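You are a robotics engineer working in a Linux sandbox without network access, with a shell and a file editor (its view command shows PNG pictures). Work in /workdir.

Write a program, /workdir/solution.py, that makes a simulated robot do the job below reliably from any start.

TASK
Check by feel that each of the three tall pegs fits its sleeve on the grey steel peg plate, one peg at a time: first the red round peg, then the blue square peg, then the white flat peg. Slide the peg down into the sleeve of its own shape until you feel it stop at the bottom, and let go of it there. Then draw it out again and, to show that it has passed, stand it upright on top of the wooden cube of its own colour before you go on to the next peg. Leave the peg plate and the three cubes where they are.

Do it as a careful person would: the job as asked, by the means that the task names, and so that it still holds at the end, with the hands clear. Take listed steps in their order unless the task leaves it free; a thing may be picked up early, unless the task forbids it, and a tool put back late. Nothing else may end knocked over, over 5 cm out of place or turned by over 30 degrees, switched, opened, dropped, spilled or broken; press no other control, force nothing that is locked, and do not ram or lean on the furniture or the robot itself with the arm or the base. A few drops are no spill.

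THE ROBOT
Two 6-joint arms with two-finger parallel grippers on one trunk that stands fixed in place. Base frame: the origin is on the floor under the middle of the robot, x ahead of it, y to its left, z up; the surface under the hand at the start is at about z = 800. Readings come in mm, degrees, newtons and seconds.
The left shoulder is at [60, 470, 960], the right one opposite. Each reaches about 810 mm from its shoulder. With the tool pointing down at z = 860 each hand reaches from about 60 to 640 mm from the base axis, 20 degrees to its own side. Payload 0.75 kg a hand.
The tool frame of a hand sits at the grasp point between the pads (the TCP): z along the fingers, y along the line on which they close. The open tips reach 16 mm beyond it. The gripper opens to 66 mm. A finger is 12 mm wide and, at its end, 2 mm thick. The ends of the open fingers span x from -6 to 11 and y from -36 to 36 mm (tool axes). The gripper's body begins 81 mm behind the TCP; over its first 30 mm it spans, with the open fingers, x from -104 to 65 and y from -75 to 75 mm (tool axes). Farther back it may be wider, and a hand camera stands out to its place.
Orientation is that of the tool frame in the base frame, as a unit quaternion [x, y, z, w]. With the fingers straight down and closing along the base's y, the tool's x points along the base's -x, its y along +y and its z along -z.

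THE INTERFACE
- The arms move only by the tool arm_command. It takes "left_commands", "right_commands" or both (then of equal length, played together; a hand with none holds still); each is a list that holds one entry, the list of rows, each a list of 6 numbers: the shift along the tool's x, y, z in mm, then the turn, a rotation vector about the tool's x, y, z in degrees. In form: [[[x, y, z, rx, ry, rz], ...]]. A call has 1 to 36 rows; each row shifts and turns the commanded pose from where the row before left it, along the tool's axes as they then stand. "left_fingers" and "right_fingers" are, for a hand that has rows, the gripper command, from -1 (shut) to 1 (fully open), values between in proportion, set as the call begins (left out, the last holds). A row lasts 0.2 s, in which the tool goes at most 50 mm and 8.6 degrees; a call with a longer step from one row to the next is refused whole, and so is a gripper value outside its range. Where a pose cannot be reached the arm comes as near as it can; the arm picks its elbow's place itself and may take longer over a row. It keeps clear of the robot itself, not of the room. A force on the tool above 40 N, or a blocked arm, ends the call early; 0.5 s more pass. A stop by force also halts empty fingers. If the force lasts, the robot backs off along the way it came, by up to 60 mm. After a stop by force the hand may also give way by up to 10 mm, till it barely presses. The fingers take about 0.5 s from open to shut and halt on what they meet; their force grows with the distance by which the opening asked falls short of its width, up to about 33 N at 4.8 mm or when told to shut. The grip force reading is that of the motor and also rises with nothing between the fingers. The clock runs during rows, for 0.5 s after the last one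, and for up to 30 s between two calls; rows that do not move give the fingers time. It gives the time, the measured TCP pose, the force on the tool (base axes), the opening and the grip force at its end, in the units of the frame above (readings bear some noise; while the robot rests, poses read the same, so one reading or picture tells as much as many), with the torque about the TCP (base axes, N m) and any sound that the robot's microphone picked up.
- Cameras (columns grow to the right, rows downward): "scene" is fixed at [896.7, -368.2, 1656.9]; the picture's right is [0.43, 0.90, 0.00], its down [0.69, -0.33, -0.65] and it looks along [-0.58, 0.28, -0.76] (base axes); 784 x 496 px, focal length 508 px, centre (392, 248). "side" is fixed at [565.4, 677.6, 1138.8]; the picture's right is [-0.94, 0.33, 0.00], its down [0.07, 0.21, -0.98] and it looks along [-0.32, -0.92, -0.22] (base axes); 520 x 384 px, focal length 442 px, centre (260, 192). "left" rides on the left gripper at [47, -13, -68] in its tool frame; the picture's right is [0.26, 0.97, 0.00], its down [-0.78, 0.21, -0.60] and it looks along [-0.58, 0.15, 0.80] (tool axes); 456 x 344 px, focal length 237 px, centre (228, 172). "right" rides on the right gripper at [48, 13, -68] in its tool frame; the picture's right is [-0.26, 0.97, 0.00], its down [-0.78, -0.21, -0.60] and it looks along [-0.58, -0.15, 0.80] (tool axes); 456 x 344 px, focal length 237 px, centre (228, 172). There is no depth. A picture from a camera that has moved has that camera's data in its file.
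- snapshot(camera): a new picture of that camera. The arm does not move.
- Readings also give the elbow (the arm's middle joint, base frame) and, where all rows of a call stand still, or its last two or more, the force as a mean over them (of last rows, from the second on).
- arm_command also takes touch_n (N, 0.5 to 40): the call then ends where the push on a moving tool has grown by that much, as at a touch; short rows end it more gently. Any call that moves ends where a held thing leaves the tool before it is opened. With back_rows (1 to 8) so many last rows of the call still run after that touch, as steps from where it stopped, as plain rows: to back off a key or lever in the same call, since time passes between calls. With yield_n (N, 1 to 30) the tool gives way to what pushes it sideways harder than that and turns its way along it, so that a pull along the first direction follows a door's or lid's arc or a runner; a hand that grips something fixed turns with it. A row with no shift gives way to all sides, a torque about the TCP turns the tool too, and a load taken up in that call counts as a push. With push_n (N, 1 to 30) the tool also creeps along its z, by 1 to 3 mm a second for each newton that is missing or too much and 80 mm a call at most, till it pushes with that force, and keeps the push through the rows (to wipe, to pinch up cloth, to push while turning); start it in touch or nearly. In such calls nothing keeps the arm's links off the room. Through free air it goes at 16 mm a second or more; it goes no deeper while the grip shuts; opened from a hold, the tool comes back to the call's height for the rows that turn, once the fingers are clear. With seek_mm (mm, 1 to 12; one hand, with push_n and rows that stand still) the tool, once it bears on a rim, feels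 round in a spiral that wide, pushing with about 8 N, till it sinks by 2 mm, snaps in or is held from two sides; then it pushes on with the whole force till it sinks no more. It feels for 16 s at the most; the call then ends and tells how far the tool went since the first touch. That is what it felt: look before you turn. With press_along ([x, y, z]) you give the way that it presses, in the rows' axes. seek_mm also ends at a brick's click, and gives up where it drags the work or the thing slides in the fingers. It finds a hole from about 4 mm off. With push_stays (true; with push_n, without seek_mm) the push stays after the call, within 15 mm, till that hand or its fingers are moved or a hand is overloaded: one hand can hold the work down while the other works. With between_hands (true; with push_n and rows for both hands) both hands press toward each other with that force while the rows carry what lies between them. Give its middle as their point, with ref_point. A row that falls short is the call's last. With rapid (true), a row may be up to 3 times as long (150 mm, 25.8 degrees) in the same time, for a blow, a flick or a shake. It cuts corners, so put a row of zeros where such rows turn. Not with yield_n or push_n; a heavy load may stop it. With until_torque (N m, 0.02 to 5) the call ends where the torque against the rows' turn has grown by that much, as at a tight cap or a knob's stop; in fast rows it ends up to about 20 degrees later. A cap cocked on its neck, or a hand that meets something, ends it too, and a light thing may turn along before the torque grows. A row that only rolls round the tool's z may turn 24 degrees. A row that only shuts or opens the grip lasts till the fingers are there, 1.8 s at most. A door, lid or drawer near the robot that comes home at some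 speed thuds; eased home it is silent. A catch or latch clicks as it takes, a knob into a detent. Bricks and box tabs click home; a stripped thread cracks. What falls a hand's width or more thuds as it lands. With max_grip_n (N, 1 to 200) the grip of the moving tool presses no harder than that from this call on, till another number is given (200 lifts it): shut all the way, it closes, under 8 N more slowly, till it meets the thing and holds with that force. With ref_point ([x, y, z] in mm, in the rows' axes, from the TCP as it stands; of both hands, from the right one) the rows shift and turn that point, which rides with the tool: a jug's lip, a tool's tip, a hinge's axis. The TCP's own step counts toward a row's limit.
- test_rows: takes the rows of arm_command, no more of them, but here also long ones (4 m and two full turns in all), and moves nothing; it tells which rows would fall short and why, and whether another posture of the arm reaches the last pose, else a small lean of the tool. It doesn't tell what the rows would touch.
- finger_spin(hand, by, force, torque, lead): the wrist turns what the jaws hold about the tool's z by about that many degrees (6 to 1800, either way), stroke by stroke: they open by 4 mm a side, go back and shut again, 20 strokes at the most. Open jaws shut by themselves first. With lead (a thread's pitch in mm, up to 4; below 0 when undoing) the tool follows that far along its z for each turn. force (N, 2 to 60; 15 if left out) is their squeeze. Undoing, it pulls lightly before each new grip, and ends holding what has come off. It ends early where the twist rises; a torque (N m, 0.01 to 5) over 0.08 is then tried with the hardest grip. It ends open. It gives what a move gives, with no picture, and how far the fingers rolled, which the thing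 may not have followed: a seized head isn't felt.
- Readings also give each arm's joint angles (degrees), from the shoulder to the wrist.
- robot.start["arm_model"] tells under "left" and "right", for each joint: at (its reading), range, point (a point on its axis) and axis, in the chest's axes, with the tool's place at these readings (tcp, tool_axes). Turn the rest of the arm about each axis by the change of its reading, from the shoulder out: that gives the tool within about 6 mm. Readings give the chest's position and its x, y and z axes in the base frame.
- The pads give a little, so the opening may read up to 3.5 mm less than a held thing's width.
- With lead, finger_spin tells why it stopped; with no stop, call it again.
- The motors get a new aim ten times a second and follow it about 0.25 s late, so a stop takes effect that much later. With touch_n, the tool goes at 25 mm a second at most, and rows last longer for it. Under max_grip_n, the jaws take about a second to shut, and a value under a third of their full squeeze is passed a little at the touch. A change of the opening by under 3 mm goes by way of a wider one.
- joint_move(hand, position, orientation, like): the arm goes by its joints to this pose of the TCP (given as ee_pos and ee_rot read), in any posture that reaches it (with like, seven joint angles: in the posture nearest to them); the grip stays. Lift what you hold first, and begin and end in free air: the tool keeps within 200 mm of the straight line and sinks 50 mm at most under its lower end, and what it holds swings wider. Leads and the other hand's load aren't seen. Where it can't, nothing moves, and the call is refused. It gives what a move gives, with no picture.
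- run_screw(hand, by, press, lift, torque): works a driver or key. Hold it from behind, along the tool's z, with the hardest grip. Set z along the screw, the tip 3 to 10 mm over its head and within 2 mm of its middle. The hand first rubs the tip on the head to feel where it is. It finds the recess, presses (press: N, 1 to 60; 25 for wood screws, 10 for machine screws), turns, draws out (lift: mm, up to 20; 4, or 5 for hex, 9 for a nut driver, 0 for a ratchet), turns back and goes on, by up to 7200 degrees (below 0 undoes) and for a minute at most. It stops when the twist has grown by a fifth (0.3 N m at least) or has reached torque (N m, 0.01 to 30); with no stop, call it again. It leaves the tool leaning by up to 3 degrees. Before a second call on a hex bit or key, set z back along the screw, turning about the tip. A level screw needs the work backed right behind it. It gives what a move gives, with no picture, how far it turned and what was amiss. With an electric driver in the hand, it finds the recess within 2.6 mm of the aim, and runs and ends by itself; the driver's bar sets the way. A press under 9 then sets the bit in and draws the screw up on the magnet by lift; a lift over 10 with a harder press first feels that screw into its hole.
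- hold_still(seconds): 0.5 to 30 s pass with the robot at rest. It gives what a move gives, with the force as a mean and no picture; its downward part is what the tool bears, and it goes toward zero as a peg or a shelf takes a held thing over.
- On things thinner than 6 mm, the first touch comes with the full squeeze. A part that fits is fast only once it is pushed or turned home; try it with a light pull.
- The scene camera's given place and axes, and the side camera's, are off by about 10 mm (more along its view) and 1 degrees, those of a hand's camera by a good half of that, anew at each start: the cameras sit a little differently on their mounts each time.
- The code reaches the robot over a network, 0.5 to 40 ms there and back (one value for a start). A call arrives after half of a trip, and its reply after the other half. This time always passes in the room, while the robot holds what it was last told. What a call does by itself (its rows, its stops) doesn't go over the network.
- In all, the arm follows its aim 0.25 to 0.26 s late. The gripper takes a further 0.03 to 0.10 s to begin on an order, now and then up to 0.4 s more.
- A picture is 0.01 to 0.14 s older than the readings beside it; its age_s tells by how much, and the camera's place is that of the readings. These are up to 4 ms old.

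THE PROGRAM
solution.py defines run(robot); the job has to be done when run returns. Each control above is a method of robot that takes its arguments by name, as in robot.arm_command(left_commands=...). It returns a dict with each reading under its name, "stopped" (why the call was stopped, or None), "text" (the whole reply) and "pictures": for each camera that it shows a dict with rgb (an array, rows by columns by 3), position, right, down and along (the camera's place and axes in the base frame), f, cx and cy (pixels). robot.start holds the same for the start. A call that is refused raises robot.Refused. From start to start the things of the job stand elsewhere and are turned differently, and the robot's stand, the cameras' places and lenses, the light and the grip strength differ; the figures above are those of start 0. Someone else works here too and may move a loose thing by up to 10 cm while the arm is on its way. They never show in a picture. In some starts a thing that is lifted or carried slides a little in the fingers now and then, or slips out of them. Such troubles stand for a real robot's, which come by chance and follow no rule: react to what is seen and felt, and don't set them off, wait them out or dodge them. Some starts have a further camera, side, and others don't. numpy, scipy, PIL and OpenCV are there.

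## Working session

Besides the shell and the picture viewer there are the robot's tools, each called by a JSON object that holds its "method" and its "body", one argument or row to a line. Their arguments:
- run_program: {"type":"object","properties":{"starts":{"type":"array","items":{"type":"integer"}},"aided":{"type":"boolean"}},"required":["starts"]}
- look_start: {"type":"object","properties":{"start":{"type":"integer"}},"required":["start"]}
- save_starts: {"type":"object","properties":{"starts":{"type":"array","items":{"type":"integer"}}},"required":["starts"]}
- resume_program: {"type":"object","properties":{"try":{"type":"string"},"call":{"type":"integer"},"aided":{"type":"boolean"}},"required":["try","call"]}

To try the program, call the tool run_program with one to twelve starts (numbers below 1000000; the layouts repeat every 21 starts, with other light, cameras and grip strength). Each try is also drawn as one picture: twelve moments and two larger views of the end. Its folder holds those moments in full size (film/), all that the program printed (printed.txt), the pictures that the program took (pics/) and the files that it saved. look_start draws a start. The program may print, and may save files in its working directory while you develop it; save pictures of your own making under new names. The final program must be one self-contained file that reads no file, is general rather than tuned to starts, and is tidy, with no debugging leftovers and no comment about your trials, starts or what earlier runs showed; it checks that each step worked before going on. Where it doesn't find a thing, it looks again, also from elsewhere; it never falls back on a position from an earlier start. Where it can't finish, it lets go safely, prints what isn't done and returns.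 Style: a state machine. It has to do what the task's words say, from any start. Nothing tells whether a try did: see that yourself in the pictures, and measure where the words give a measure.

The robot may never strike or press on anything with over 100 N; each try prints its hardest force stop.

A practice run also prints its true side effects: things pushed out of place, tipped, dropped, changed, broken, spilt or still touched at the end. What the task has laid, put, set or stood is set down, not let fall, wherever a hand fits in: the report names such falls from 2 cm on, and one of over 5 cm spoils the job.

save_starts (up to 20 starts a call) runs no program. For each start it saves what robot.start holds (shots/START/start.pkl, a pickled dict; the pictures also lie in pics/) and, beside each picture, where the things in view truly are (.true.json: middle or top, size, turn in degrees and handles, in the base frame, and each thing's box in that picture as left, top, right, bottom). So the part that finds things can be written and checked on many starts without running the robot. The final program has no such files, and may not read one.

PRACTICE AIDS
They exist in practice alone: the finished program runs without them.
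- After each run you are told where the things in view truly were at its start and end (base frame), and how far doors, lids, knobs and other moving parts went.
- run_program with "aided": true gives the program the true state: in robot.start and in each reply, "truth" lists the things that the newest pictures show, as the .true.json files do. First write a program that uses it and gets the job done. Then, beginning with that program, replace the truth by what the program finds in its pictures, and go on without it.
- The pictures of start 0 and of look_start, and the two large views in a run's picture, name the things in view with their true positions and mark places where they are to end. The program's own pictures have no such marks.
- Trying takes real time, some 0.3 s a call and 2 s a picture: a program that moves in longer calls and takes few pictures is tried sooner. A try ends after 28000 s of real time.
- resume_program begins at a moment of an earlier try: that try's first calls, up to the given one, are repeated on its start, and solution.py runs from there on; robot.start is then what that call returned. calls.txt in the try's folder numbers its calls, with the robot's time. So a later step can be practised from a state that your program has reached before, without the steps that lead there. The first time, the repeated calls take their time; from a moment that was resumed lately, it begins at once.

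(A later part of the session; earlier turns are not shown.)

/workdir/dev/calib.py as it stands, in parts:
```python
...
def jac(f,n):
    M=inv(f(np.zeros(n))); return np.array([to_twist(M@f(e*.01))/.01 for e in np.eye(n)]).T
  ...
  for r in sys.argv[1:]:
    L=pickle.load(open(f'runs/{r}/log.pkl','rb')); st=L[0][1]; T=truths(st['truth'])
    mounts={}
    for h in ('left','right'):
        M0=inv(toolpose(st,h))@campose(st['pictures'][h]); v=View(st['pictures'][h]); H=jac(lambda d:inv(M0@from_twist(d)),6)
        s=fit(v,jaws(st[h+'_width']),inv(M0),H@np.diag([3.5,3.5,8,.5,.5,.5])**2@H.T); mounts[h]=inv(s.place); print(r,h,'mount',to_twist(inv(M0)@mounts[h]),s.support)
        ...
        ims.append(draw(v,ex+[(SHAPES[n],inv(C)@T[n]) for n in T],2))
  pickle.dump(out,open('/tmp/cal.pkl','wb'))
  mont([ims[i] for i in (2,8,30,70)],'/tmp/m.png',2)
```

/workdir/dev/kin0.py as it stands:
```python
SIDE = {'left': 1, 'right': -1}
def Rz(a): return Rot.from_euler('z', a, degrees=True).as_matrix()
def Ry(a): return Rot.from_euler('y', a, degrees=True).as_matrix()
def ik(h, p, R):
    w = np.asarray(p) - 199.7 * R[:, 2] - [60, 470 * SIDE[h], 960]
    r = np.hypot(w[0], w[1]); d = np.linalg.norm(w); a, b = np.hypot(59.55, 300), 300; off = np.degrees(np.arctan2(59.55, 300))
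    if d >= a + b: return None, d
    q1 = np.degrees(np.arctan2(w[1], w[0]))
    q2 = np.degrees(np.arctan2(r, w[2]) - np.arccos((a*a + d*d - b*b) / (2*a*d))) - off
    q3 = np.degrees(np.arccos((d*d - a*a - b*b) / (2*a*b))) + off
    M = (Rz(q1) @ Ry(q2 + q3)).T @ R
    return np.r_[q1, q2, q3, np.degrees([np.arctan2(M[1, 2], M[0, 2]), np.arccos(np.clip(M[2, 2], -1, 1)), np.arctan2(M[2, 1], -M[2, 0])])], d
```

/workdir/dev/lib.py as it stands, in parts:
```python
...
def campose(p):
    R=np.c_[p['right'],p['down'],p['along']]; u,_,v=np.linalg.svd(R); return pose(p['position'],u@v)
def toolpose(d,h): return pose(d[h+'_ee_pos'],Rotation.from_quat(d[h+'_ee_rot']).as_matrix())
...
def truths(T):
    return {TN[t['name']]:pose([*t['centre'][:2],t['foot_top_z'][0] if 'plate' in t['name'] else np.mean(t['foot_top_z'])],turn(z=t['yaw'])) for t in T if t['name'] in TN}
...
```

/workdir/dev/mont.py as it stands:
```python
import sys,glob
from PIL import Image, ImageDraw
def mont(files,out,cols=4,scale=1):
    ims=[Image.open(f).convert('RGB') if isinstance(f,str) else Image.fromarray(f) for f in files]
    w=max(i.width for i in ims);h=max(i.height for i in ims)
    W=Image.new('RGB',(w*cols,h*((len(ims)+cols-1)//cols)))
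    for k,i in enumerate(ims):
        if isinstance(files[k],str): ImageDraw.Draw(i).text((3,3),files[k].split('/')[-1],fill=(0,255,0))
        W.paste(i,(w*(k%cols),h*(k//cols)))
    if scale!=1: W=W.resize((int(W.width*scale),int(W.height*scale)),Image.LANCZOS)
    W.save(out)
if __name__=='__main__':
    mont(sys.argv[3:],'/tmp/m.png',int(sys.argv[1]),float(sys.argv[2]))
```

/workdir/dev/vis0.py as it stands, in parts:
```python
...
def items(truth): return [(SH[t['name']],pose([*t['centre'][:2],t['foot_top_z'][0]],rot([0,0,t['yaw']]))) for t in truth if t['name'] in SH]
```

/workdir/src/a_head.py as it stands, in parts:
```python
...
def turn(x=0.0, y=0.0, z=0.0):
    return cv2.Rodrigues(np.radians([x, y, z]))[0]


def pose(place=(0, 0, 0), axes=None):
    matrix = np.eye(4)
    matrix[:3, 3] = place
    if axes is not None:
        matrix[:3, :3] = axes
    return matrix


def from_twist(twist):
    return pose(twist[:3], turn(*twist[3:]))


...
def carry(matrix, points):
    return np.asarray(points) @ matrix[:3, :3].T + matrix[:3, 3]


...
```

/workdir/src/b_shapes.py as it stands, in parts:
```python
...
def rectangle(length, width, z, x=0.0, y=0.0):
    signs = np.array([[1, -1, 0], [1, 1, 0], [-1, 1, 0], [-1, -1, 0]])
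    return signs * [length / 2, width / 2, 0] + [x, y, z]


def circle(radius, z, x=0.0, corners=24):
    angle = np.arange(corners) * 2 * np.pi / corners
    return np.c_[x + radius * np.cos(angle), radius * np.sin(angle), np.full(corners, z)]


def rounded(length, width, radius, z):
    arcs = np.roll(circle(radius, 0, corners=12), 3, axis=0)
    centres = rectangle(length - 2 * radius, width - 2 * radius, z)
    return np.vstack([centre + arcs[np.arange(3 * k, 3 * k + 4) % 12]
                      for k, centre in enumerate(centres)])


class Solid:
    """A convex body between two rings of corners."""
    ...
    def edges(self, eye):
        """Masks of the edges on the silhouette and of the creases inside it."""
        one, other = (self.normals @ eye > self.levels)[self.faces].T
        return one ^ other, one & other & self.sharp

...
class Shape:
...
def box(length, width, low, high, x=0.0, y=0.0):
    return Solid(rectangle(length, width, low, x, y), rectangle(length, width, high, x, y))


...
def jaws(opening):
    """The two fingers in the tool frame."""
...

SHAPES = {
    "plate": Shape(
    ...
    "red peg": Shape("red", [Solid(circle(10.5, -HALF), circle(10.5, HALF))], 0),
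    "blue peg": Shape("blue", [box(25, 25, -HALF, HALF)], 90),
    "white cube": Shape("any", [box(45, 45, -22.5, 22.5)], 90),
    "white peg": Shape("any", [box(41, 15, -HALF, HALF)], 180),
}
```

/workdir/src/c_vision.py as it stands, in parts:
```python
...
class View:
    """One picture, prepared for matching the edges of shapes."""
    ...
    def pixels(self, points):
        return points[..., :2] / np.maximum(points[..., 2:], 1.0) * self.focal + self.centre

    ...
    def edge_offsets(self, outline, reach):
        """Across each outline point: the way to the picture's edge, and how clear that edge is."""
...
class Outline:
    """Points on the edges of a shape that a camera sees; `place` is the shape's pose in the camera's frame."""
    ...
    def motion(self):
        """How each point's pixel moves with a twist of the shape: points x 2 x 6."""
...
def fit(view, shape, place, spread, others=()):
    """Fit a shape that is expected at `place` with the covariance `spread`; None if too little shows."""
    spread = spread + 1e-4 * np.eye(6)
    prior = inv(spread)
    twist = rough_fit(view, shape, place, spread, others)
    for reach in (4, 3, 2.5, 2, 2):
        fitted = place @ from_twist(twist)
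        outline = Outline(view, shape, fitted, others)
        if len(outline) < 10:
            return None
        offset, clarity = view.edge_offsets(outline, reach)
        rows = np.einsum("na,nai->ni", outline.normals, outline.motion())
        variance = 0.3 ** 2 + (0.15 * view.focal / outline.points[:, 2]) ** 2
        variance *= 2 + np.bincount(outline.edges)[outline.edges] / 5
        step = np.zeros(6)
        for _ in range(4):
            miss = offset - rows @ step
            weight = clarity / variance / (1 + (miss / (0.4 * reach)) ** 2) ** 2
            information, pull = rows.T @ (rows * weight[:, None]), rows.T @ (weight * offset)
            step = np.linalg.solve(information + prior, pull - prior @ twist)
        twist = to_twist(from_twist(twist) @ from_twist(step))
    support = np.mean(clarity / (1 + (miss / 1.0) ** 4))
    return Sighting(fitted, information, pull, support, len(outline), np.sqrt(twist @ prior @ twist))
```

View /tmp/m.png

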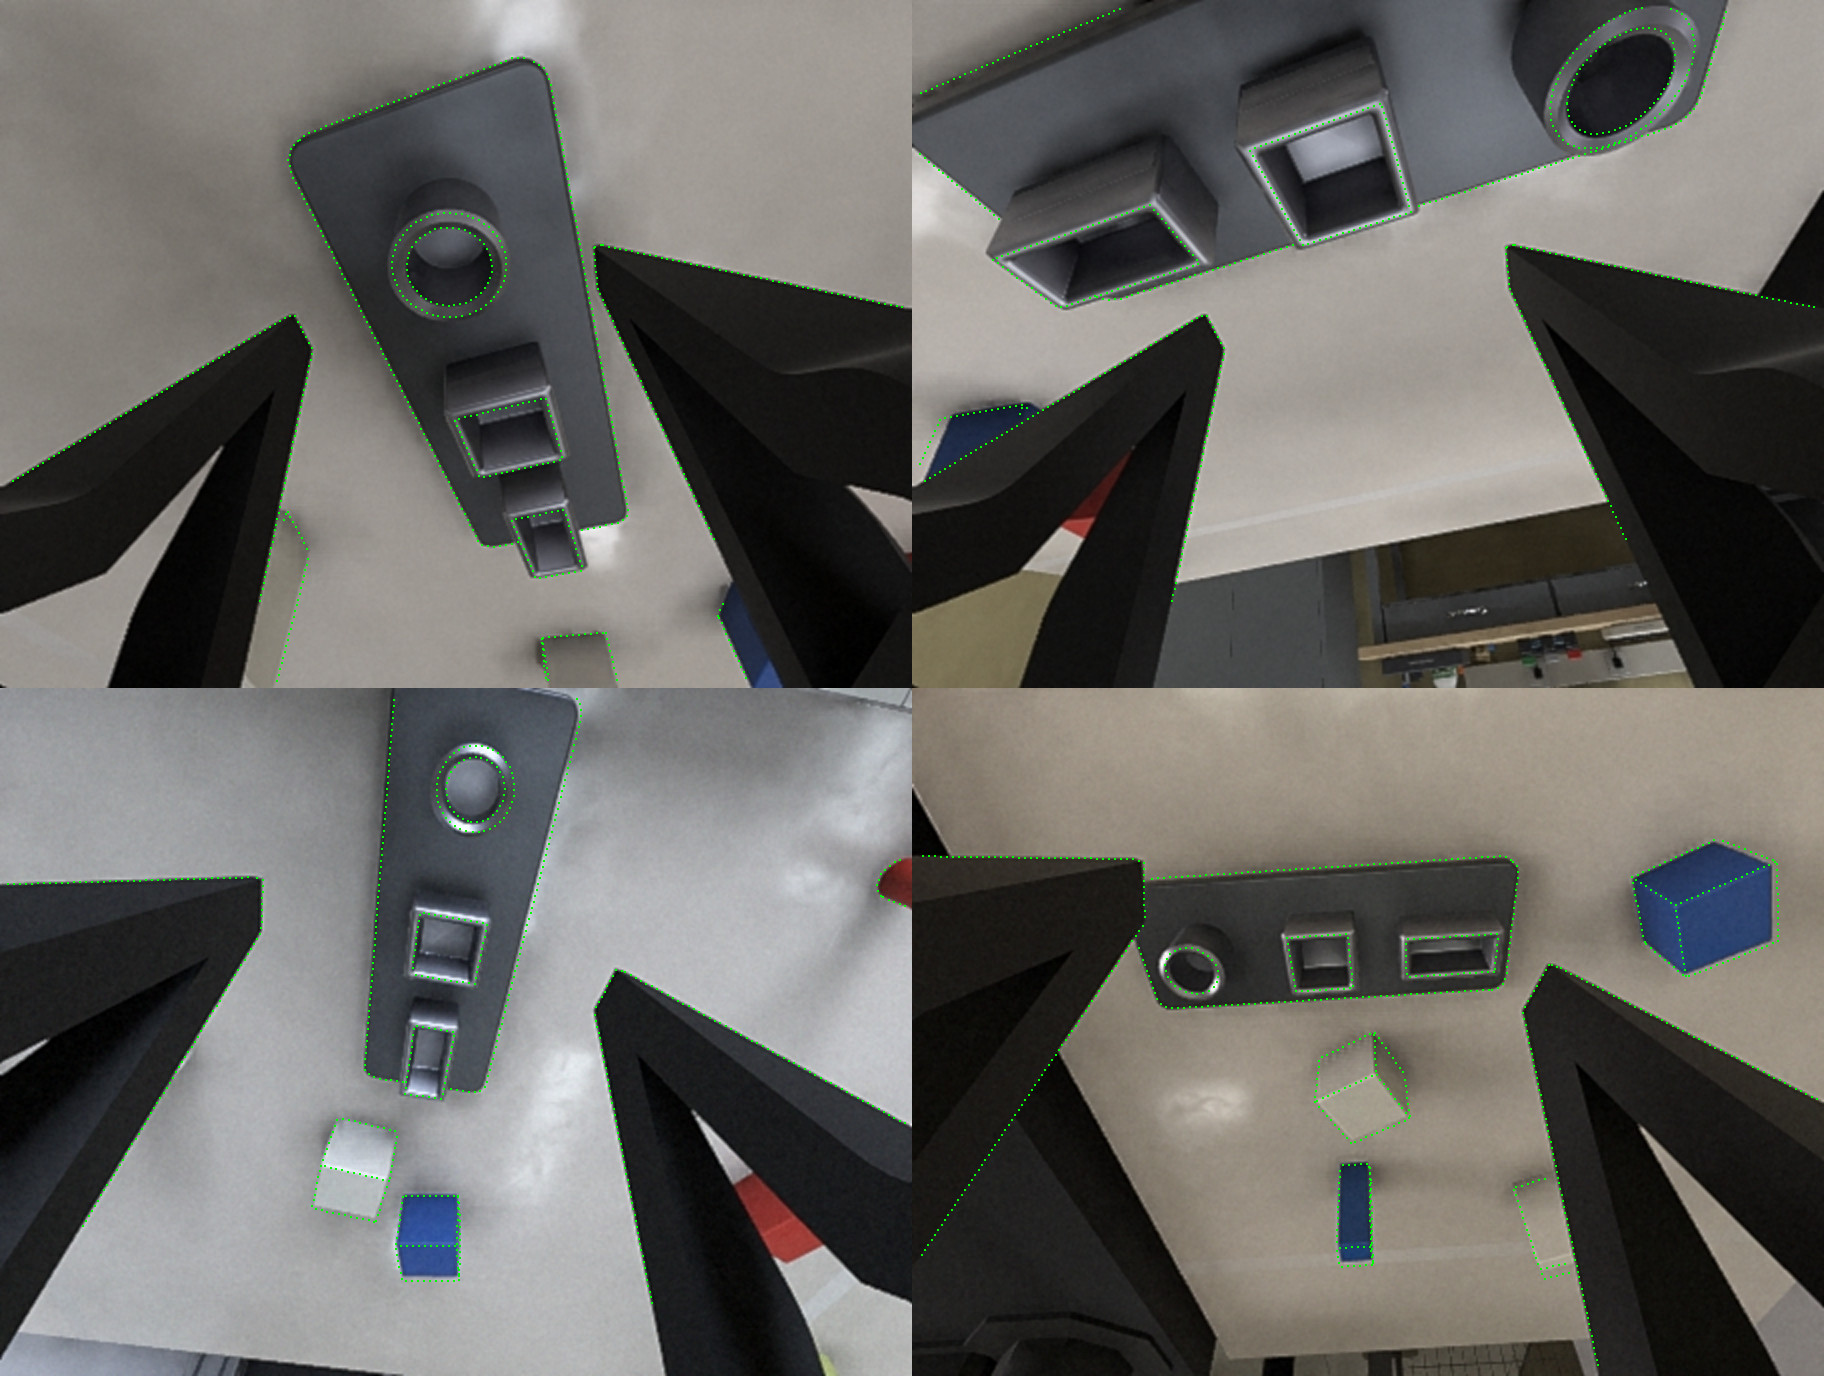

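```bash
cd /workdir && cat > dev/ba.py <<'E'
import sys; sys.path.insert(0,'dev')
from calib import *
names='t r L W wall zr ri zi ro zo rr cube rad sq fw ft k1 fs'.split()
G=np.array([7,8,220,80,4.5,38,12,36,17,36,14.5,45,10.5,25,41,15,0,0.])
def shapes(G):
    t,r,L,W,wall,zr,ri,zi,ro,zo,rr,c,rad,sq,fw,ft=G[:16]
    S={'plate':Shape('dark',[Solid(rounded(L,W,r,0),rounded(L,W,r,t))],rings=((rectangle(28+wall,28+wall,zr),'ridge',0,99),(rectangle(44+wall,18+wall,zr,70),'ridge',0,99),(circle(rr,zr,-70),'ridge',0,.9),(circle(ri,zi,-70),'any',.9,99),(circle(ro,zo,-70),'any',.9,99)),screens=(Solid(circle(16,8,-70),circle(16,34,-70)),box(37,37,8,36),box(53,27,8,36,70)))}
    for n,l in (('red','red'),('blue','blue'),('white','any')): S[n+' cube']=Shape(l,[box(c,c,-c/2,c/2)])
    S['red peg']=Shape('red',[Solid(circle(rad,-HALF),circle(rad,HALF))]); S['blue peg']=Shape('blue',[box(sq,sq,-HALF,HALF)]); S['white peg']=Shape('any',[box(fw,ft,-HALF,HALF)])
    return S
def segs(sh,ref,M,v):
    eye=inv(M)[:3,3]; sc=v.focal/max(M[2,3],30); A=[];B=[]
    for s,r in zip(sh.solids,ref.solids):
        a,b=r.edges(eye)
        for k in (a,b)[:1+(sh.look!='dark')]: A.append(s.starts[k]);B.append(s.ends[k])
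    for ring,l,lo,hi in sh.rings:
        if lo<=sc<hi: A.append(ring);B.append(np.roll(ring,-1,0))
    return np.vstack(A),np.vstack(B)
cal=pickle.load(open('/tmp/cal.pkl','rb')); D=[];k=0
for r in dict.fromkeys(c[0] for c in cal):
    L=pickle.load(open(f'runs/{r}/log.pkl','rb')); st=L[0][1]; T=truths(st['truth']); mounts={}
    for h in ('left','right'):
        M0=inv(toolpose(st,h))@campose(st['pictures'][h]); v=View(st['pictures'][h]); H=jac(lambda d:inv(M0@from_twist(d)),6)
        mounts[h]=inv(fit(v,jaws(st[h+'_width']),inv(M0),H@np.diag([3.5,3.5,8,.5,.5,.5])**2@H.T).place)
    for l in L:
        if l[0]!='snap': continue
        T.update(truths(l[2]['truth'])); h=l[1]; d=l[3]
        if h=='scene' or d[h+'_width']<60: continue
        c=cal[k];k+=1
        if np.trace(c[5][3:,3:])<.2 and k%2: D.append([View(l[2]['pictures'][h]),c[3]@from_twist(c[4])@mounts[h],dict(T),(jaws(66),inv(mounts[h]))])
n=len(G)
for it in range(9):
    S=shapes(G); SS=[shapes(G+e*.01) for e in np.eye(n)[:16]]; A=np.zeros((n,n)); b=np.zeros(n); keep=[]; reach=4 if it<5 else 2.5; stat={}
    for v,C,T,jw in D:
        JJ=[];rr=[];ww=[]
        for nm in T:
            M=inv(C)@T[nm]; o=Outline(v,S[nm],M,[jw]+[(S[m],inv(C)@T[m]) for m in T if m!=nm])
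            if len(o)<10: continue
            a0,b0=segs(S[nm],S[nm],M,v); t=(norm(o.local-a0[o.edges],axis=1)/norm((b0-a0)[o.edges],axis=1))[:,None]; J=np.zeros((len(o),n))
            for j in range(16):
                if (j<11)!=(nm=='plate'): continue
                a1,b1=segs(SS[j][nm],S[nm],M,v); J[:,j]=((v.pixels(carry(M,a1[o.edges]*(1-t)+b1[o.edges]*t))-o.pixels)*o.normals).sum(1)/.01
            q=o.pixels-v.centre; r2=(q**2).sum(1)[:,None]/v.focal**2
            J[:,16]=(q*r2*o.normals).sum(1)*.01; J[:,17]=(q*o.normals).sum(1)*.01
            o.pixels=o.pixels+q*(r2*G[16]+G[17])*.01
            off,c=v.edge_offsets(o,reach)
            Jc=np.einsum('na,nai->ni',o.normals,o.motion())@jac(lambda e:inv(C@from_twist(e))@T[nm],6)
            JJ.append(np.c_[J,Jc]); rr.append(off); ww.append(c/(1+(off/(reach/3))**2)*(1 if nm=='plate' else .5))
            for l in np.unique(o.looks): stat.setdefault((nm,LOOKS[l]),[]).extend(abs(off[(o.looks==l)]))
        J=np.vstack(JJ);r=np.concatenate(rr);w=np.concatenate(ww); H=J.T@(J*w[:,None]); g=J.T@(w*r); K=inv(H[n:,n:]+np.eye(6)*.01)
        A+=H[:n,:n]-H[:n,n:]@K@H[n:,:n]; b+=g[:n]-H[:n,n:]@K@g[n:]; keep.append((K,H[n:,:n],g[n:]))
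    x=np.linalg.solve(A+np.eye(n),b); G+=x
    for d,(K,H,g) in zip(D,keep): d[1]=d[1]@from_twist(K@(g-H@x))
    if it%2==0: print(dict(zip(names,G.round(2).tolist())))
print({k:(np.median(v).round(2).item(),np.mean(np.array(v)<1).round(2).item()) for k,v in stat.items()})
E
export OMP_NUM_THREADS=1; time python3 dev/ba.py
```

```text
{'t': 8.59, 'r': 7.42, 'L': 219.71, 'W': 79.8, 'wall': 4.85, 'zr': 37.2, 'ri': 12.2, 'zi': 36.97, 'ro': 16.89, 'zo': 37.01, 'rr': 14.59, 'cube': 44.08, 'rad': 10.03, 'sq': 24.34, 'fw': 40.35, 'ft': 14.07, 'k1': 0.25, 'fs': -0.0}
{'t': 8.85, 'r': 7.22, 'L': 219.67, 'W': 79.74, 'wall': 4.96, 'zr': 36.77, 'ri': 12.25, 'zi': 37.32, 'ro': 16.98, 'zo': 37.37, 'rr': 14.61, 'cube': 43.78, 'rad': 9.96, 'sq': 24.02, 'fw': 40.28, 'ft': 13.67, 'k1': 0.27, 'fs': 0.09}
{'t': 8.87, 'r': 7.18, 'L': 219.61, 'W': 79.69, 'wall': 4.98, 'zr': 36.65, 'ri': 12.23, 'zi': 37.4, 'ro': 17.02, 'zo': 37.45, 'rr': 14.6, 'cube': 43.75, 'rad': 9.96, 'sq': 23.96, 'fw': 40.32, 'ft': 13.58, 'k1': 0.23, 'fs': 0.11}
{'t': 8.75, 'r': 7.21, 'L': 219.71, 'W': 79.64, 'wall': 4.99, 'zr': 36.45, 'ri': 12.13, 'zi': 37.35, 'ro': 17.13, 'zo': 37.4, 'rr': 14.6, 'cube': 43.74, 'rad': 9.97, 'sq': 23.89, 'fw': 40.36, 'ft': 13.58, 'k1': 0.19, 'fs': 0.03}
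{'t': 8.68, 'r': 7.21, 'L': 219.74, 'W': 79.65, 'wall': 4.99, 'zr': 36.39, 'ri': 12.09, 'zi': 37.33, 'ro': 17.18, 'zo': 37.41, 'rr': 14.6, 'cube': 43.74, 'rad': 9.97, 'sq': 23.86, 'fw': 40.36, 'ft': 13.59, 'k1': 0.19, 'fs': 0.0}
{('blue cube', 'any'): (0.64, 0.75), ('blue cube', 'blue'): (0.21, 0.98), ('white peg', 'any'): (0.41, 0.86), ('white cube', 'any'): (0.45, 0.85), ('plate', 'dark'): (0.16, 0.95), ('plate', 'ridge'): (0.23, 0.88), ('plate', 'any'): (0.3, 0.87), ('red cube', 'any'): (0.46, 0.81), ('red cube', 'red'): (0.19, 0.98), ('blue peg', 'blue'): (0.27, 0.92), ('blue peg', 'any'): (0.57, 0.78), ('red peg', 'red'): (0.32, 0.84), ('red peg', 'any'): (0.9, 0.57)}
real	0m21.872s
user	0m21.096s
sys	0m0.586s
```

```bash
cd /workdir && python3 - <<'E'
s=open('src/b_shapes.py').read()
a=s.index('SHAPES = {')
s=s[:a]+'''# The sizes are those of the silhouettes, which rounded edges make a little smaller than the parts.
SHAPES = {
    "plate": Shape(
        "dark", [Solid(rounded(219.7, 79.7, 7.2, 0), rounded(219.7, 79.7, 7.2, 8.7))],
        rings=((rectangle(33, 33, 36.5), "ridge", 0, 99),
               (rectangle(49, 23, 36.5, 70), "ridge", 0, 99),
               (circle(14.6, 36.5, -70), "ridge", 0, 0.9),
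               (circle(12.1, 37.3, -70), "any", 0.9, 99),
               (circle(17.1, 37.3, -70), "any", 0.9, 99)),
        screens=(Solid(circle(17, 9, -70), circle(17, 36.5, -70)),
                 box(38, 38, 9, 36.5), box(54, 28, 9, 36.5, 70))),
    "red cube": Shape("red", [box(43.8, 43.8, -21.9, 21.9)], 90),
    "blue cube": Shape("blue", [box(43.8, 43.8, -21.9, 21.9)], 90),
    "red peg": Shape("red", [Solid(circle(10.3, -37), circle(10.3, 37))], 0),
    "blue peg": Shape("blue", [box(24.2, 24.2, -37, 37)], 90),
    "white cube": Shape("any", [box(43.8, 43.8, -21.9, 21.9)], 90),
    "white peg": Shape("any", [box(40.3, 14.1, -37, 37)], 180),
}


'''
open('src/b_shapes.py','w').write(s)
E
export OMP_NUM_THREADS=1; python3 dev/calib.py 002_start0 003_start1 003_start11 003_start16 003_start7 >/dev/null
cat > dev/reg.py <<'E'
import sys; sys.path.insert(0,'dev')
from calib import *
SIDE={'left':1,'right':-1}
def frames(h,q):
    T=pose([60,470*SIDE[h],960]); F=[]
    for off,ax,a in zip([(0,0,0),(0,0,0),(59.55,0,300),(0,0,300),(0,0,0),(0,0,199.7)],[2,1,1,2,1,2],q):
        T=T@pose(off,turn(*(np.eye(3)[ax]*a))); F.append((T[:3,3],T[:3,ax]))
    return T,F
cal=pickle.load(open('/tmp/cal.pkl','rb'))
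for mode in ('rotonly','joints','joints+base','joints+base+tool','joints+base+flex'):
  print(mode)
  for key in dict.fromkeys(c[:2] for c in cal):
    A=[];b=[]
    for r,h,q,Tt,e,P,d in cal:
        if (r,h)!=key or np.trace(P[3:,3:])>.2: continue
        q=np.delete(q,2)*([-1,1,1,-1,1,-1] if h=='left' else 1)
        J=jac(lambda x:frames(h,q+x)[0],6); R=Tt[:3,:3]
        B=np.vstack([R.T,np.zeros((3,3))]); _,F=frames(h,q)
        ms=[(1,(F[1][0]+F[2][0])/2,.8),(2,(F[2][0]+F[3][0])/2,.8),(5,F[3][0]*.5+F[5][0]*.5,.9)]
        tau=np.array([sum(np.cross(p-F[j][0],[0,0,-m*9.81])@F[j][1]/1000 for k,p,m in ms if k>=j) for j in range(6)])
        X={'rotonly':np.c_[J*np.r_[0,0,0,1,1,1][:,None],B],'joints':J,'joints+base':np.c_[J,B],'joints+base+tool':np.c_[J,B,np.eye(6)*np.r_[.5,.5,.5,.2,.2,.2]],'joints+base+flex':np.c_[J,B,(J*tau)[:,1:5]]}[mode]
        A.append(X);b.append(e)
    A=np.array(A);b=np.array(b); W=np.r_[1,1,1,3,3,3]/1.5; w=np.ones(len(A))
    for it in range(5):
        X=(A*W[:,None]*w[:,None,None]).reshape(-1,A.shape[2]); x=np.linalg.solve(X.T@X+np.eye(X.shape[1])/9,X.T@(b*W*w[:,None]).ravel())
        res=b-A@x; w=1/np.sqrt(1+((res*W)**2).sum(1)/10)
    print(' ',key[0][4:],key[1][0],len(A),'res',1.48*np.median(abs(res),0),'x',x.round(1))
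E
python3 dev/reg.py
```

```text
rotonly
  start0 r 14 res [1.22 1.28 0.58 0.15 0.13 0.09] x [-0.4 -0.  -0.   2.1 -0.5  1.6 -0.2  0.3 -0.1]
  start1 l 22 res [2.04 1.87 1.69 0.52 0.43 0.27] x [ 0.9  0.1  0.1 -2.3 -2.1  1.1 -2.3 -7.3  0.9]
  start1 r 24 res [1.07 1.41 1.08 0.26 0.41 0.34] x [ 0.1  0.1  0.1  0.9  0.4  2.1  2.4 -3.9 -0.1]
  start11 l 22 res [2.43 2.06 2.51 0.38 0.22 0.17] x [-1.4 -0.  -0.   4.5  0.8  1.7  3.5 -1.5 -1.8]
  start11 r 22 res [1.57 1.38 1.61 0.17 0.32 0.16] x [ 0.4  0.3  0.3 -2.1  1.4  0.4  3.8 -2.5 -1.8]
  start16 l 22 res [1.71 1.46 2.02 0.38 0.21 0.16] x [ 1.1  0.4  0.4 -0.9 -0.6 -3.   1.2  2.1 -3.2]
  start16 r 24 res [1.74 0.84 1.09 0.15 0.16 0.09] x [ 0.4 -0.2 -0.2  0.5 -0.8 -0.8 -2.3  2.6  1.8]
  start7 l 22 res [1.01 1.18 2.18 0.33 0.24 0.12] x [-0.5  0.   0.   1.9  0.9 -0.6  2.3 -0.3  0.2]
  start7 r 23 res [2.84 3.04 4.35 0.25 0.18 0.3 ] x [ 1.7  0.   0.  -4.5 -0.6 -2.7 -0.6  3.3 -4.5]
joints
  start0 r 14 res [1.39 1.15 0.65 0.22 0.15 0.12] x [-0.7 -0.2  0.3  2.  -0.6  1.3]
  start1 l 22 res [0.75 0.99 1.36 0.44 0.4  0.25] x [ 0.2 -0.3  0.4 -2.2 -2.   0.5]
  start1 r 24 res [1.06 1.24 0.98 0.45 0.4  0.3 ] x [-0.7 -0.1  0.2  0.9  0.5  1.3]
  start11 l 22 res [2.26 1.27 0.85 0.48 0.24 0.17] x [-1.4  0.9 -1.2  4.6  0.7  1.8]
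  start11 r 22 res [2.12 1.5  0.52 0.24 0.26 0.13] x [ 0.2  1.4 -2.2 -2.1  2.5  0.2]
  start16 l 22 res [1.65 1.27 0.9  0.37 0.44 0.18] x [ 0.5  0.1  0.4 -1.  -0.2 -3.5]
  start16 r 24 res [2.4  1.4  0.6  0.32 0.49 0.09] x [ 0.2 -0.2  0.   0.5 -0.6 -0.9]
  start7 l 22 res [1.66 1.64 0.68 0.35 0.49 0.21] x [-0.5  0.9 -1.7  1.9  1.5 -0.6]
  start7 r 23 res [1.45 2.08 0.97 0.28 0.2  0.27] x [ 1.9  0.6 -0.7 -4.7 -0.5 -2.5]
joints+base
  start0 r 14 res [1.19 0.93 0.44 0.19 0.14 0.1 ] x [-0.6 -0.  -0.1  2.  -0.4  1.5 -0.1 -2.2 -0.5]
  start1 l 22 res [0.89 0.86 0.99 0.44 0.4  0.25] x [ 0.6  0.2 -0.  -2.2 -2.1  0.8 -4.  -0.2  2.5]
  start1 r 24 res [0.98 1.14 0.78 0.44 0.39 0.31] x [-0.4  0.1  0.   0.9  0.5  1.6  2.3 -2.1  0.8]
  start11 l 22 res [1.07 0.6  0.75 0.38 0.23 0.18] x [-1.5  0.2  0.2  4.6  0.3  1.7  4.  -3.5  1.8]
  start11 r 22 res [0.76 0.6  0.5  0.18 0.33 0.13] x [ 0.4  0.5 -0.4 -2.1  1.8  0.3  4.3  3.2  1.3]
  start16 l 22 res [1.43 1.28 0.94 0.37 0.39 0.14] x [ 0.6  0.5  0.2 -1.  -0.5 -3.5 -0.8  1.4  3.1]
  start16 r 24 res [1.6  0.57 0.57 0.12 0.13 0.08] x [ 0.3 -0.1 -0.7  0.5 -0.3 -0.9 -1.2 -2.6 -3.9]
  start7 l 22 res [0.5  0.96 0.55 0.31 0.29 0.12] x [-0.6  0.3 -0.   1.9  0.6 -0.6  2.7 -2.5  3.6]
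  start7 r 23 res [1.27 1.52 1.11 0.3  0.19 0.27] x [ 1.4  0.3 -0.3 -4.6 -0.6 -3.1 -2.2  4.2  0.3]
joints+base+tool
  start0 r 14 res [0.12 0.28 0.36 0.17 0.09 0.09] x [-0.6 -0.1 -0.   1.9 -0.4  1.4 -1.2 -1.8 -0.6 -2.7 -0.2  0.4 -0.8  0.7  0.3]
  start1 l 22 res [1.01 0.9  0.89 0.3  0.38 0.25] x [ 0.5  0.2  0.1 -2.1 -2.1  0.7 -3.4 -0.   1.9 -0.9  0.1 -2.5  1.4 -0.5  0.1]
  start1 r 24 res [0.39 0.69 0.69 0.36 0.46 0.27] x [-0.3 -0.   0.3  0.8  0.3  1.7  3.  -1.1  0.  -2.5  0.7 -1.7  0.4  0.5  0.3]
  start11 l 22 res [0.62 0.51 0.66 0.21 0.17 0.17] x [-1.3  0.3  0.2  4.6  0.3  1.7  2.6 -4.5  0.9 -1.1  0.8 -3.3  0.9 -0.7  0.3]
  start11 r 22 res [0.58 0.73 0.54 0.17 0.24 0.11] x [ 0.3  0.4 -0.2 -2.2  1.7  0.3  3.5  3.4  1.6 -1.8 -0.7 -0.  -0.6 -0.6  0.1]
  start16 l 22 res [0.44 0.76 0.92 0.27 0.2  0.11] x [ 0.6  0.4  0.4 -1.1 -0.6 -3.3 -1.   0.6  2.4 -2.4  0.2 -1.5  1.2 -1.4 -0.7]
  start16 r 24 res [0.34 0.46 0.53 0.1  0.11 0.07] x [ 0.3 -0.2 -0.5  0.5 -0.5 -0.8 -0.4 -2.2 -2.3 -3.2  1.   1.5  0.2  0.  -0.2]
  start7 l 22 res [0.52 0.7  0.46 0.19 0.14 0.16] x [-0.4  0.3 -0.   2.   0.6 -0.4  0.5 -3.5  1.9 -0.8  1.4 -3.   1.   0.9 -0.1]
  start7 r 23 res [0.68 0.61 1.1  0.25 0.2  0.33] x [ 1.6  0.2 -0.1 -4.5 -0.7 -2.8 -0.2  3.3 -0.4 -2.2  1.6 -1.3 -0.6  0.1 -0.6]
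joints+base+flex
  start0 r 14 res [1.   1.02 0.49 0.18 0.13 0.1 ] x [-0.6 -0.7  0.3  2.  -0.4  1.5  0.3 -1.5 -1.   0.1 -0.1 -0.1  0. ]
  start1 l 22 res [0.92 0.77 0.99 0.32 0.29 0.23] x [ 0.5 -1.1  1.6 -2.2 -2.   0.8 -2.8 -1.8  0.8  0.1 -0.3  0.9 -0.3]
  start1 r 24 res [0.78 1.19 0.77 0.36 0.32 0.29] x [-0.4  0.2 -1.7  0.8  0.3  1.6  2.6 -2.   1.4 -0.   0.5 -0.5 -0.2]
  start11 l 22 res [1.   0.6  0.72 0.39 0.22 0.2 ] x [-1.5  0.3  0.9  4.6  0.3  1.7  3.8 -3.3  1.9  0.  -0.2 -0.3  0.2]
  start11 r 22 res [0.62 0.65 0.5  0.18 0.37 0.13] x [ 0.4  0.7 -2.6 -2.1  1.8  0.3  4.1  2.9  1.5 -0.   0.6 -0.   0.3]
  start16 l 22 res [1.28 0.96 1.03 0.31 0.19 0.14] x [ 0.4 -0.4 -1.1 -1.1 -0.5 -3.6  0.4  1.3  2.1  0.1  0.4 -0.7  0.2]
  start16 r 24 res [1.3  0.6  0.76 0.08 0.14 0.07] x [ 0.3  0.2 -1.7  0.5 -0.4 -0.9 -1.4 -2.8 -3.  -0.   0.3  0.2  0. ]
  start7 l 22 res [0.47 1.02 0.56 0.3  0.21 0.13] x [-0.6  0.2 -0.1  1.9  0.7 -0.6  3.  -2.9  3.   0.   0.   0.6  0.1]
  start7 r 23 res [1.26 1.32 0.99 0.31 0.18 0.3 ] x [ 1.4  0.1 -0.9 -4.5 -0.5 -3.  -1.6  4.8 -0.1  0.   0.2  0.6 -0.1]
```

```bash
cd /workdir && cat > /tmp/a.py <<'E'
import sys; sys.path.insert(0,'dev')
from lib import *
Rot=Rotation
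exec(open('dev/kin0.py').read())
import matplotlib; matplotlib.use('Agg'); import matplotlib.pyplot as plt
fig,ax=plt.subplots(6,6,figsize=(18,12))
for i,(r,h) in enumerate([('002_start0','right'),('003_start1','left'),('003_start11','left'),('003_start11','right'),('003_start7','left')]):
    L=pickle.load(open(f'runs/{r}/log.pkl','rb')); Q=[];C=[]
    for l in L:
        if l[0]=='go' and l[1]==h:
            T=toolpose(l[4],h); qc=ik(h,l[2],l[3])[0]; q=ik(h,T[:3,3],T[:3,:3])[0]
            if q is None or qc is None or abs(q-qc).max()>5: break
            Q.append(q);C.append(qc)
    Q=np.array(Q);C=np.array(C); E=(Q-C)[1:]; d=np.diff(Q,axis=0)
    lev=[Q[1:,0],(306*np.sin(np.radians(Q[:,1]+11))+200*np.sin(np.radians(Q[:,1]+Q[:,2])))[1:],(Q[:,1]+Q[:,2])[1:],Q[1:,3],(Q[:,1]+Q[:,2]+Q[:,4])[1:],Q[1:,5]]
    for j in range(6):
        ax[i,j].scatter(lev[j],E[:,j],c=np.where(d[:,j]>.3,'r',np.where(d[:,j]<-.3,'b','gray')),s=14); ax[i,j].grid()
    if i==0:
        for j in range(6): ax[5,j].plot(C[-37:,j]); ax[5,j].plot(Q[-37:,j])
plt.tight_layout(); plt.savefig('/tmp/m.png',dpi=80)
E
python3 /tmp/a.py
```

```text
Traceback (most recent call last):
  File "/tmp/a.py", line 5, in <module>
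    import matplotlib; matplotlib.use('Agg'); import matplotlib.pyplot as plt
    ^^^^^^^^^^^^^^^^^
ModuleNotFoundError: No module named 'matplotlib'
```

View /tmp/m.png

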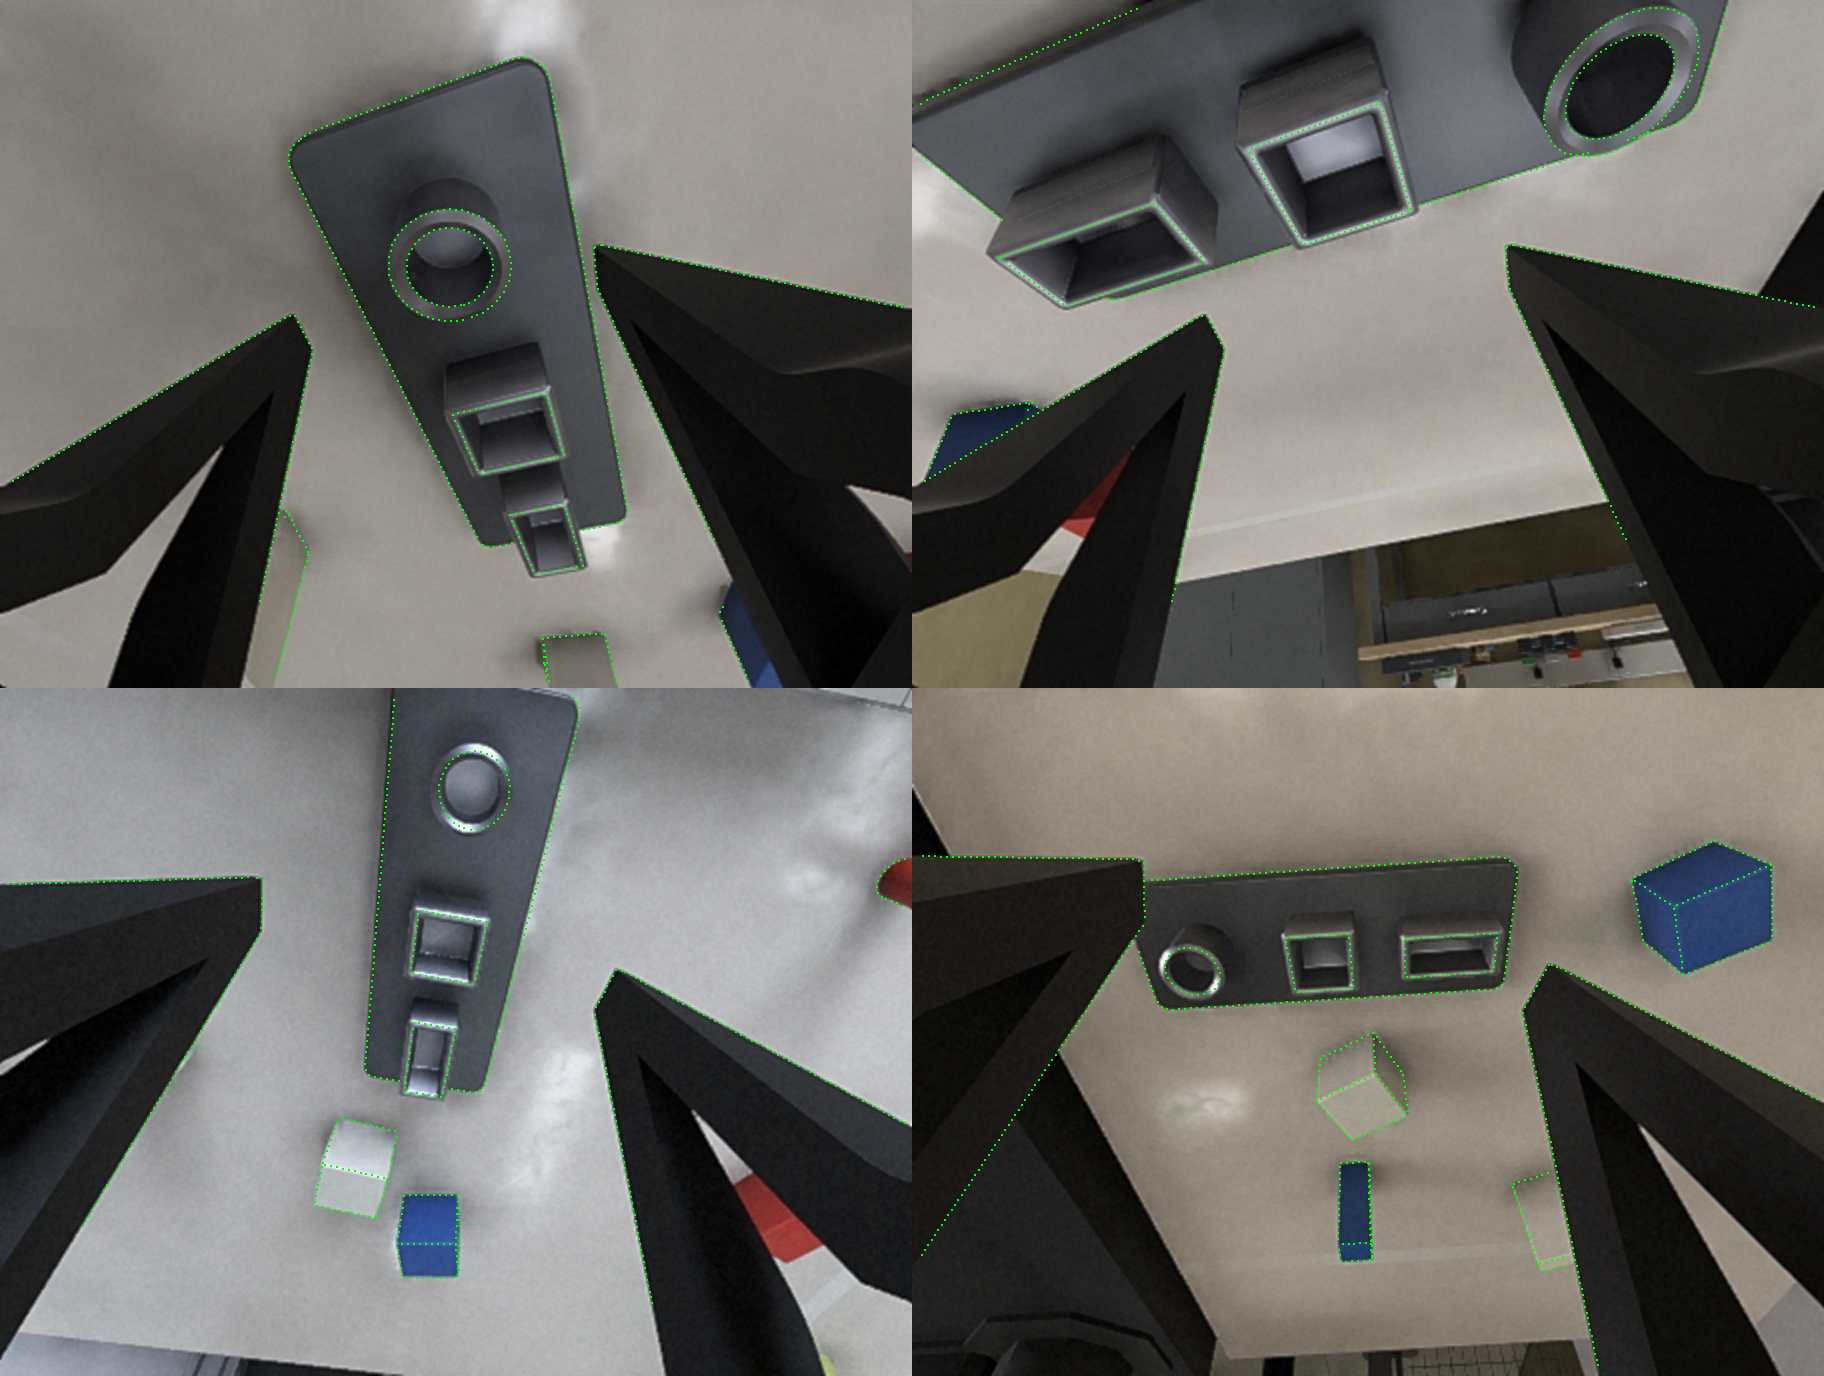

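```bash
cd /workdir && cat > /tmp/a.py <<'E'
import sys; sys.path.insert(0,'dev')
from lib import *
Rot=Rotation
exec(open('dev/kin0.py').read())
for i,(r,h) in enumerate([('002_start0','right'),('003_start1','left'),('003_start11','left'),('003_start11','right'),('003_start7','left')]):
    L=pickle.load(open(f'runs/{r}/log.pkl','rb')); Q=[];C=[]
    for l in L:
        if l[0]=='go' and l[1]==h:
            T=toolpose(l[4],h); qc=ik(h,l[2],l[3])[0]; q=ik(h,T[:3,3],T[:3,:3])[0]
            if q is None or qc is None or abs(q-qc).max()>5: break
            Q.append(q);C.append(qc)
    Q=np.array(Q);C=np.array(C); E=(Q-C)[1:]; d=np.diff(Q,axis=0)
    print(r,h,len(Q),' | '.join('%.2f±%.2f %.2f±%.2f'%(np.mean(E[d[:,j]>1,j]),np.std(E[d[:,j]>1,j]),np.mean(E[d[:,j]<-1,j]),np.std(E[d[:,j]<-1,j])) for j in range(6)))
    if i==0:
        for k in range(-37,0,2): print((C[k]-C[-37]),(Q[k]-C[-37]))
E
python3 /tmp/a.py
```

```text
002_start0 right 64 -0.12±0.06 0.29±0.08 | -0.57±0.13 1.21±0.95 | -0.51±0.15 0.62±0.14 | -0.89±0.22 0.11±0.17 | -0.23±0.11 0.21±0.13 | -0.05±0.18 0.51±0.16
[0. 0. 0. 0. 0. 0.] [ 0.04  1.51 -0.14 -0.26  0.    0.47]
[-0.27  0.39 -0.63  0.    0.24 -0.27] [-0.12  1.45 -0.12 -0.18 -0.04  0.16]
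[-0.53  0.79 -1.27  0.    0.47 -0.53] [-0.39  1.43 -0.56 -0.26  0.18 -0.07]
[-0.79  1.19 -1.91  0.    0.72 -0.79] [-0.6   1.46 -1.66 -0.18  0.84 -0.32]
[-0.53  0.79 -1.27  0.    0.47 -0.53] [-0.6   1.47 -1.72 -0.18  0.89 -0.32]
[-0.27  0.39 -0.63  0.    0.24 -0.27] [-0.43  1.44 -1.34 -0.09  0.63 -0.17]
[0. 0. 0. 0. 0. 0.] [-0.16  1.41 -0.58 -0.18  0.31  0.13]
[ 0.27  0.39 -0.62  0.    0.23  0.27] [ 0.13  1.36 -0.54 -0.17  0.31  0.42]
[ 0.53  0.79 -1.26  0.    0.47  0.53] [ 0.44  1.32 -0.64 -0.25  0.37  0.75]
[ 0.79  1.18 -1.9   0.    0.71  0.79] [ 0.58  1.34 -1.45 -0.08  0.67  0.84]
[ 0.53  0.79 -1.26  0.    0.47  0.53] [ 0.63  1.31 -1.46 -0.17  0.63  0.91]
[ 0.27  0.39 -0.62  0.    0.23  0.27] [ 0.44  1.4  -1.43 -0.17  0.67  0.84]
[0. 0. 0. 0. 0. 0.] [ 0.2   1.33 -0.86 -0.25  0.42  0.5 ]
[ 0.   -0.18 -0.31  0.    0.5   0.  ] [ 0.15  1.32 -0.83 -0.17  0.48  0.43]
[ 0.   -0.36 -0.63  0.    0.99 -0.  ] [ 0.21  1.27 -0.78 -0.25  0.89  0.63]
[ 0.   -0.53 -0.96  0.    1.49  0.  ] [ 0.12  1.17 -0.7  -0.25  1.4   0.54]
[ 0.   -0.36 -0.63  0.    0.99 -0.  ] [ 0.07  1.19 -0.83 -0.17  1.42  0.35]
[ 0.   -0.18 -0.31  0.    0.5   0.  ] [ 0.1   1.18 -0.81 -0.25  0.85  0.41]
[0. 0. 0. 0. 0. 0.] [ 0.12  1.07 -0.57 -0.25  0.39  0.54]
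003_start1 left 32 -0.18±0.18 -0.00±0.10 | 0.10±0.83 1.43±0.70 | -0.36±0.46 0.02±0.77 | 0.31±0.36 0.38±0.34 | 0.07±0.44 0.16±0.27 | -0.28±0.22 -0.02±0.21
003_start11 left 32 -0.00±0.30 0.13±0.10 | -0.43±0.29 1.49±0.30 | -0.47±0.26 0.11±0.51 | 0.00±0.25 0.01±0.31 | 0.18±0.37 0.21±0.23 | -0.04±0.31 0.26±0.26
003_start11 right 21 -0.03±0.08 0.08±0.08 | -0.35±0.38 1.82±0.19 | -0.35±0.35 0.09±0.62 | 0.01±0.15 0.12±0.16 | 0.07±0.38 0.32±0.17 | -0.16±0.21 0.23±0.13
003_start7 left 32 0.09±0.36 0.17±0.11 | -0.65±0.25 0.48±1.26 | 0.19±0.57 0.47±0.56 | -0.02±0.13 -0.20±0.38 | -0.11±0.42 -0.06±0.32 | 0.07±0.33 0.32±0.19
```

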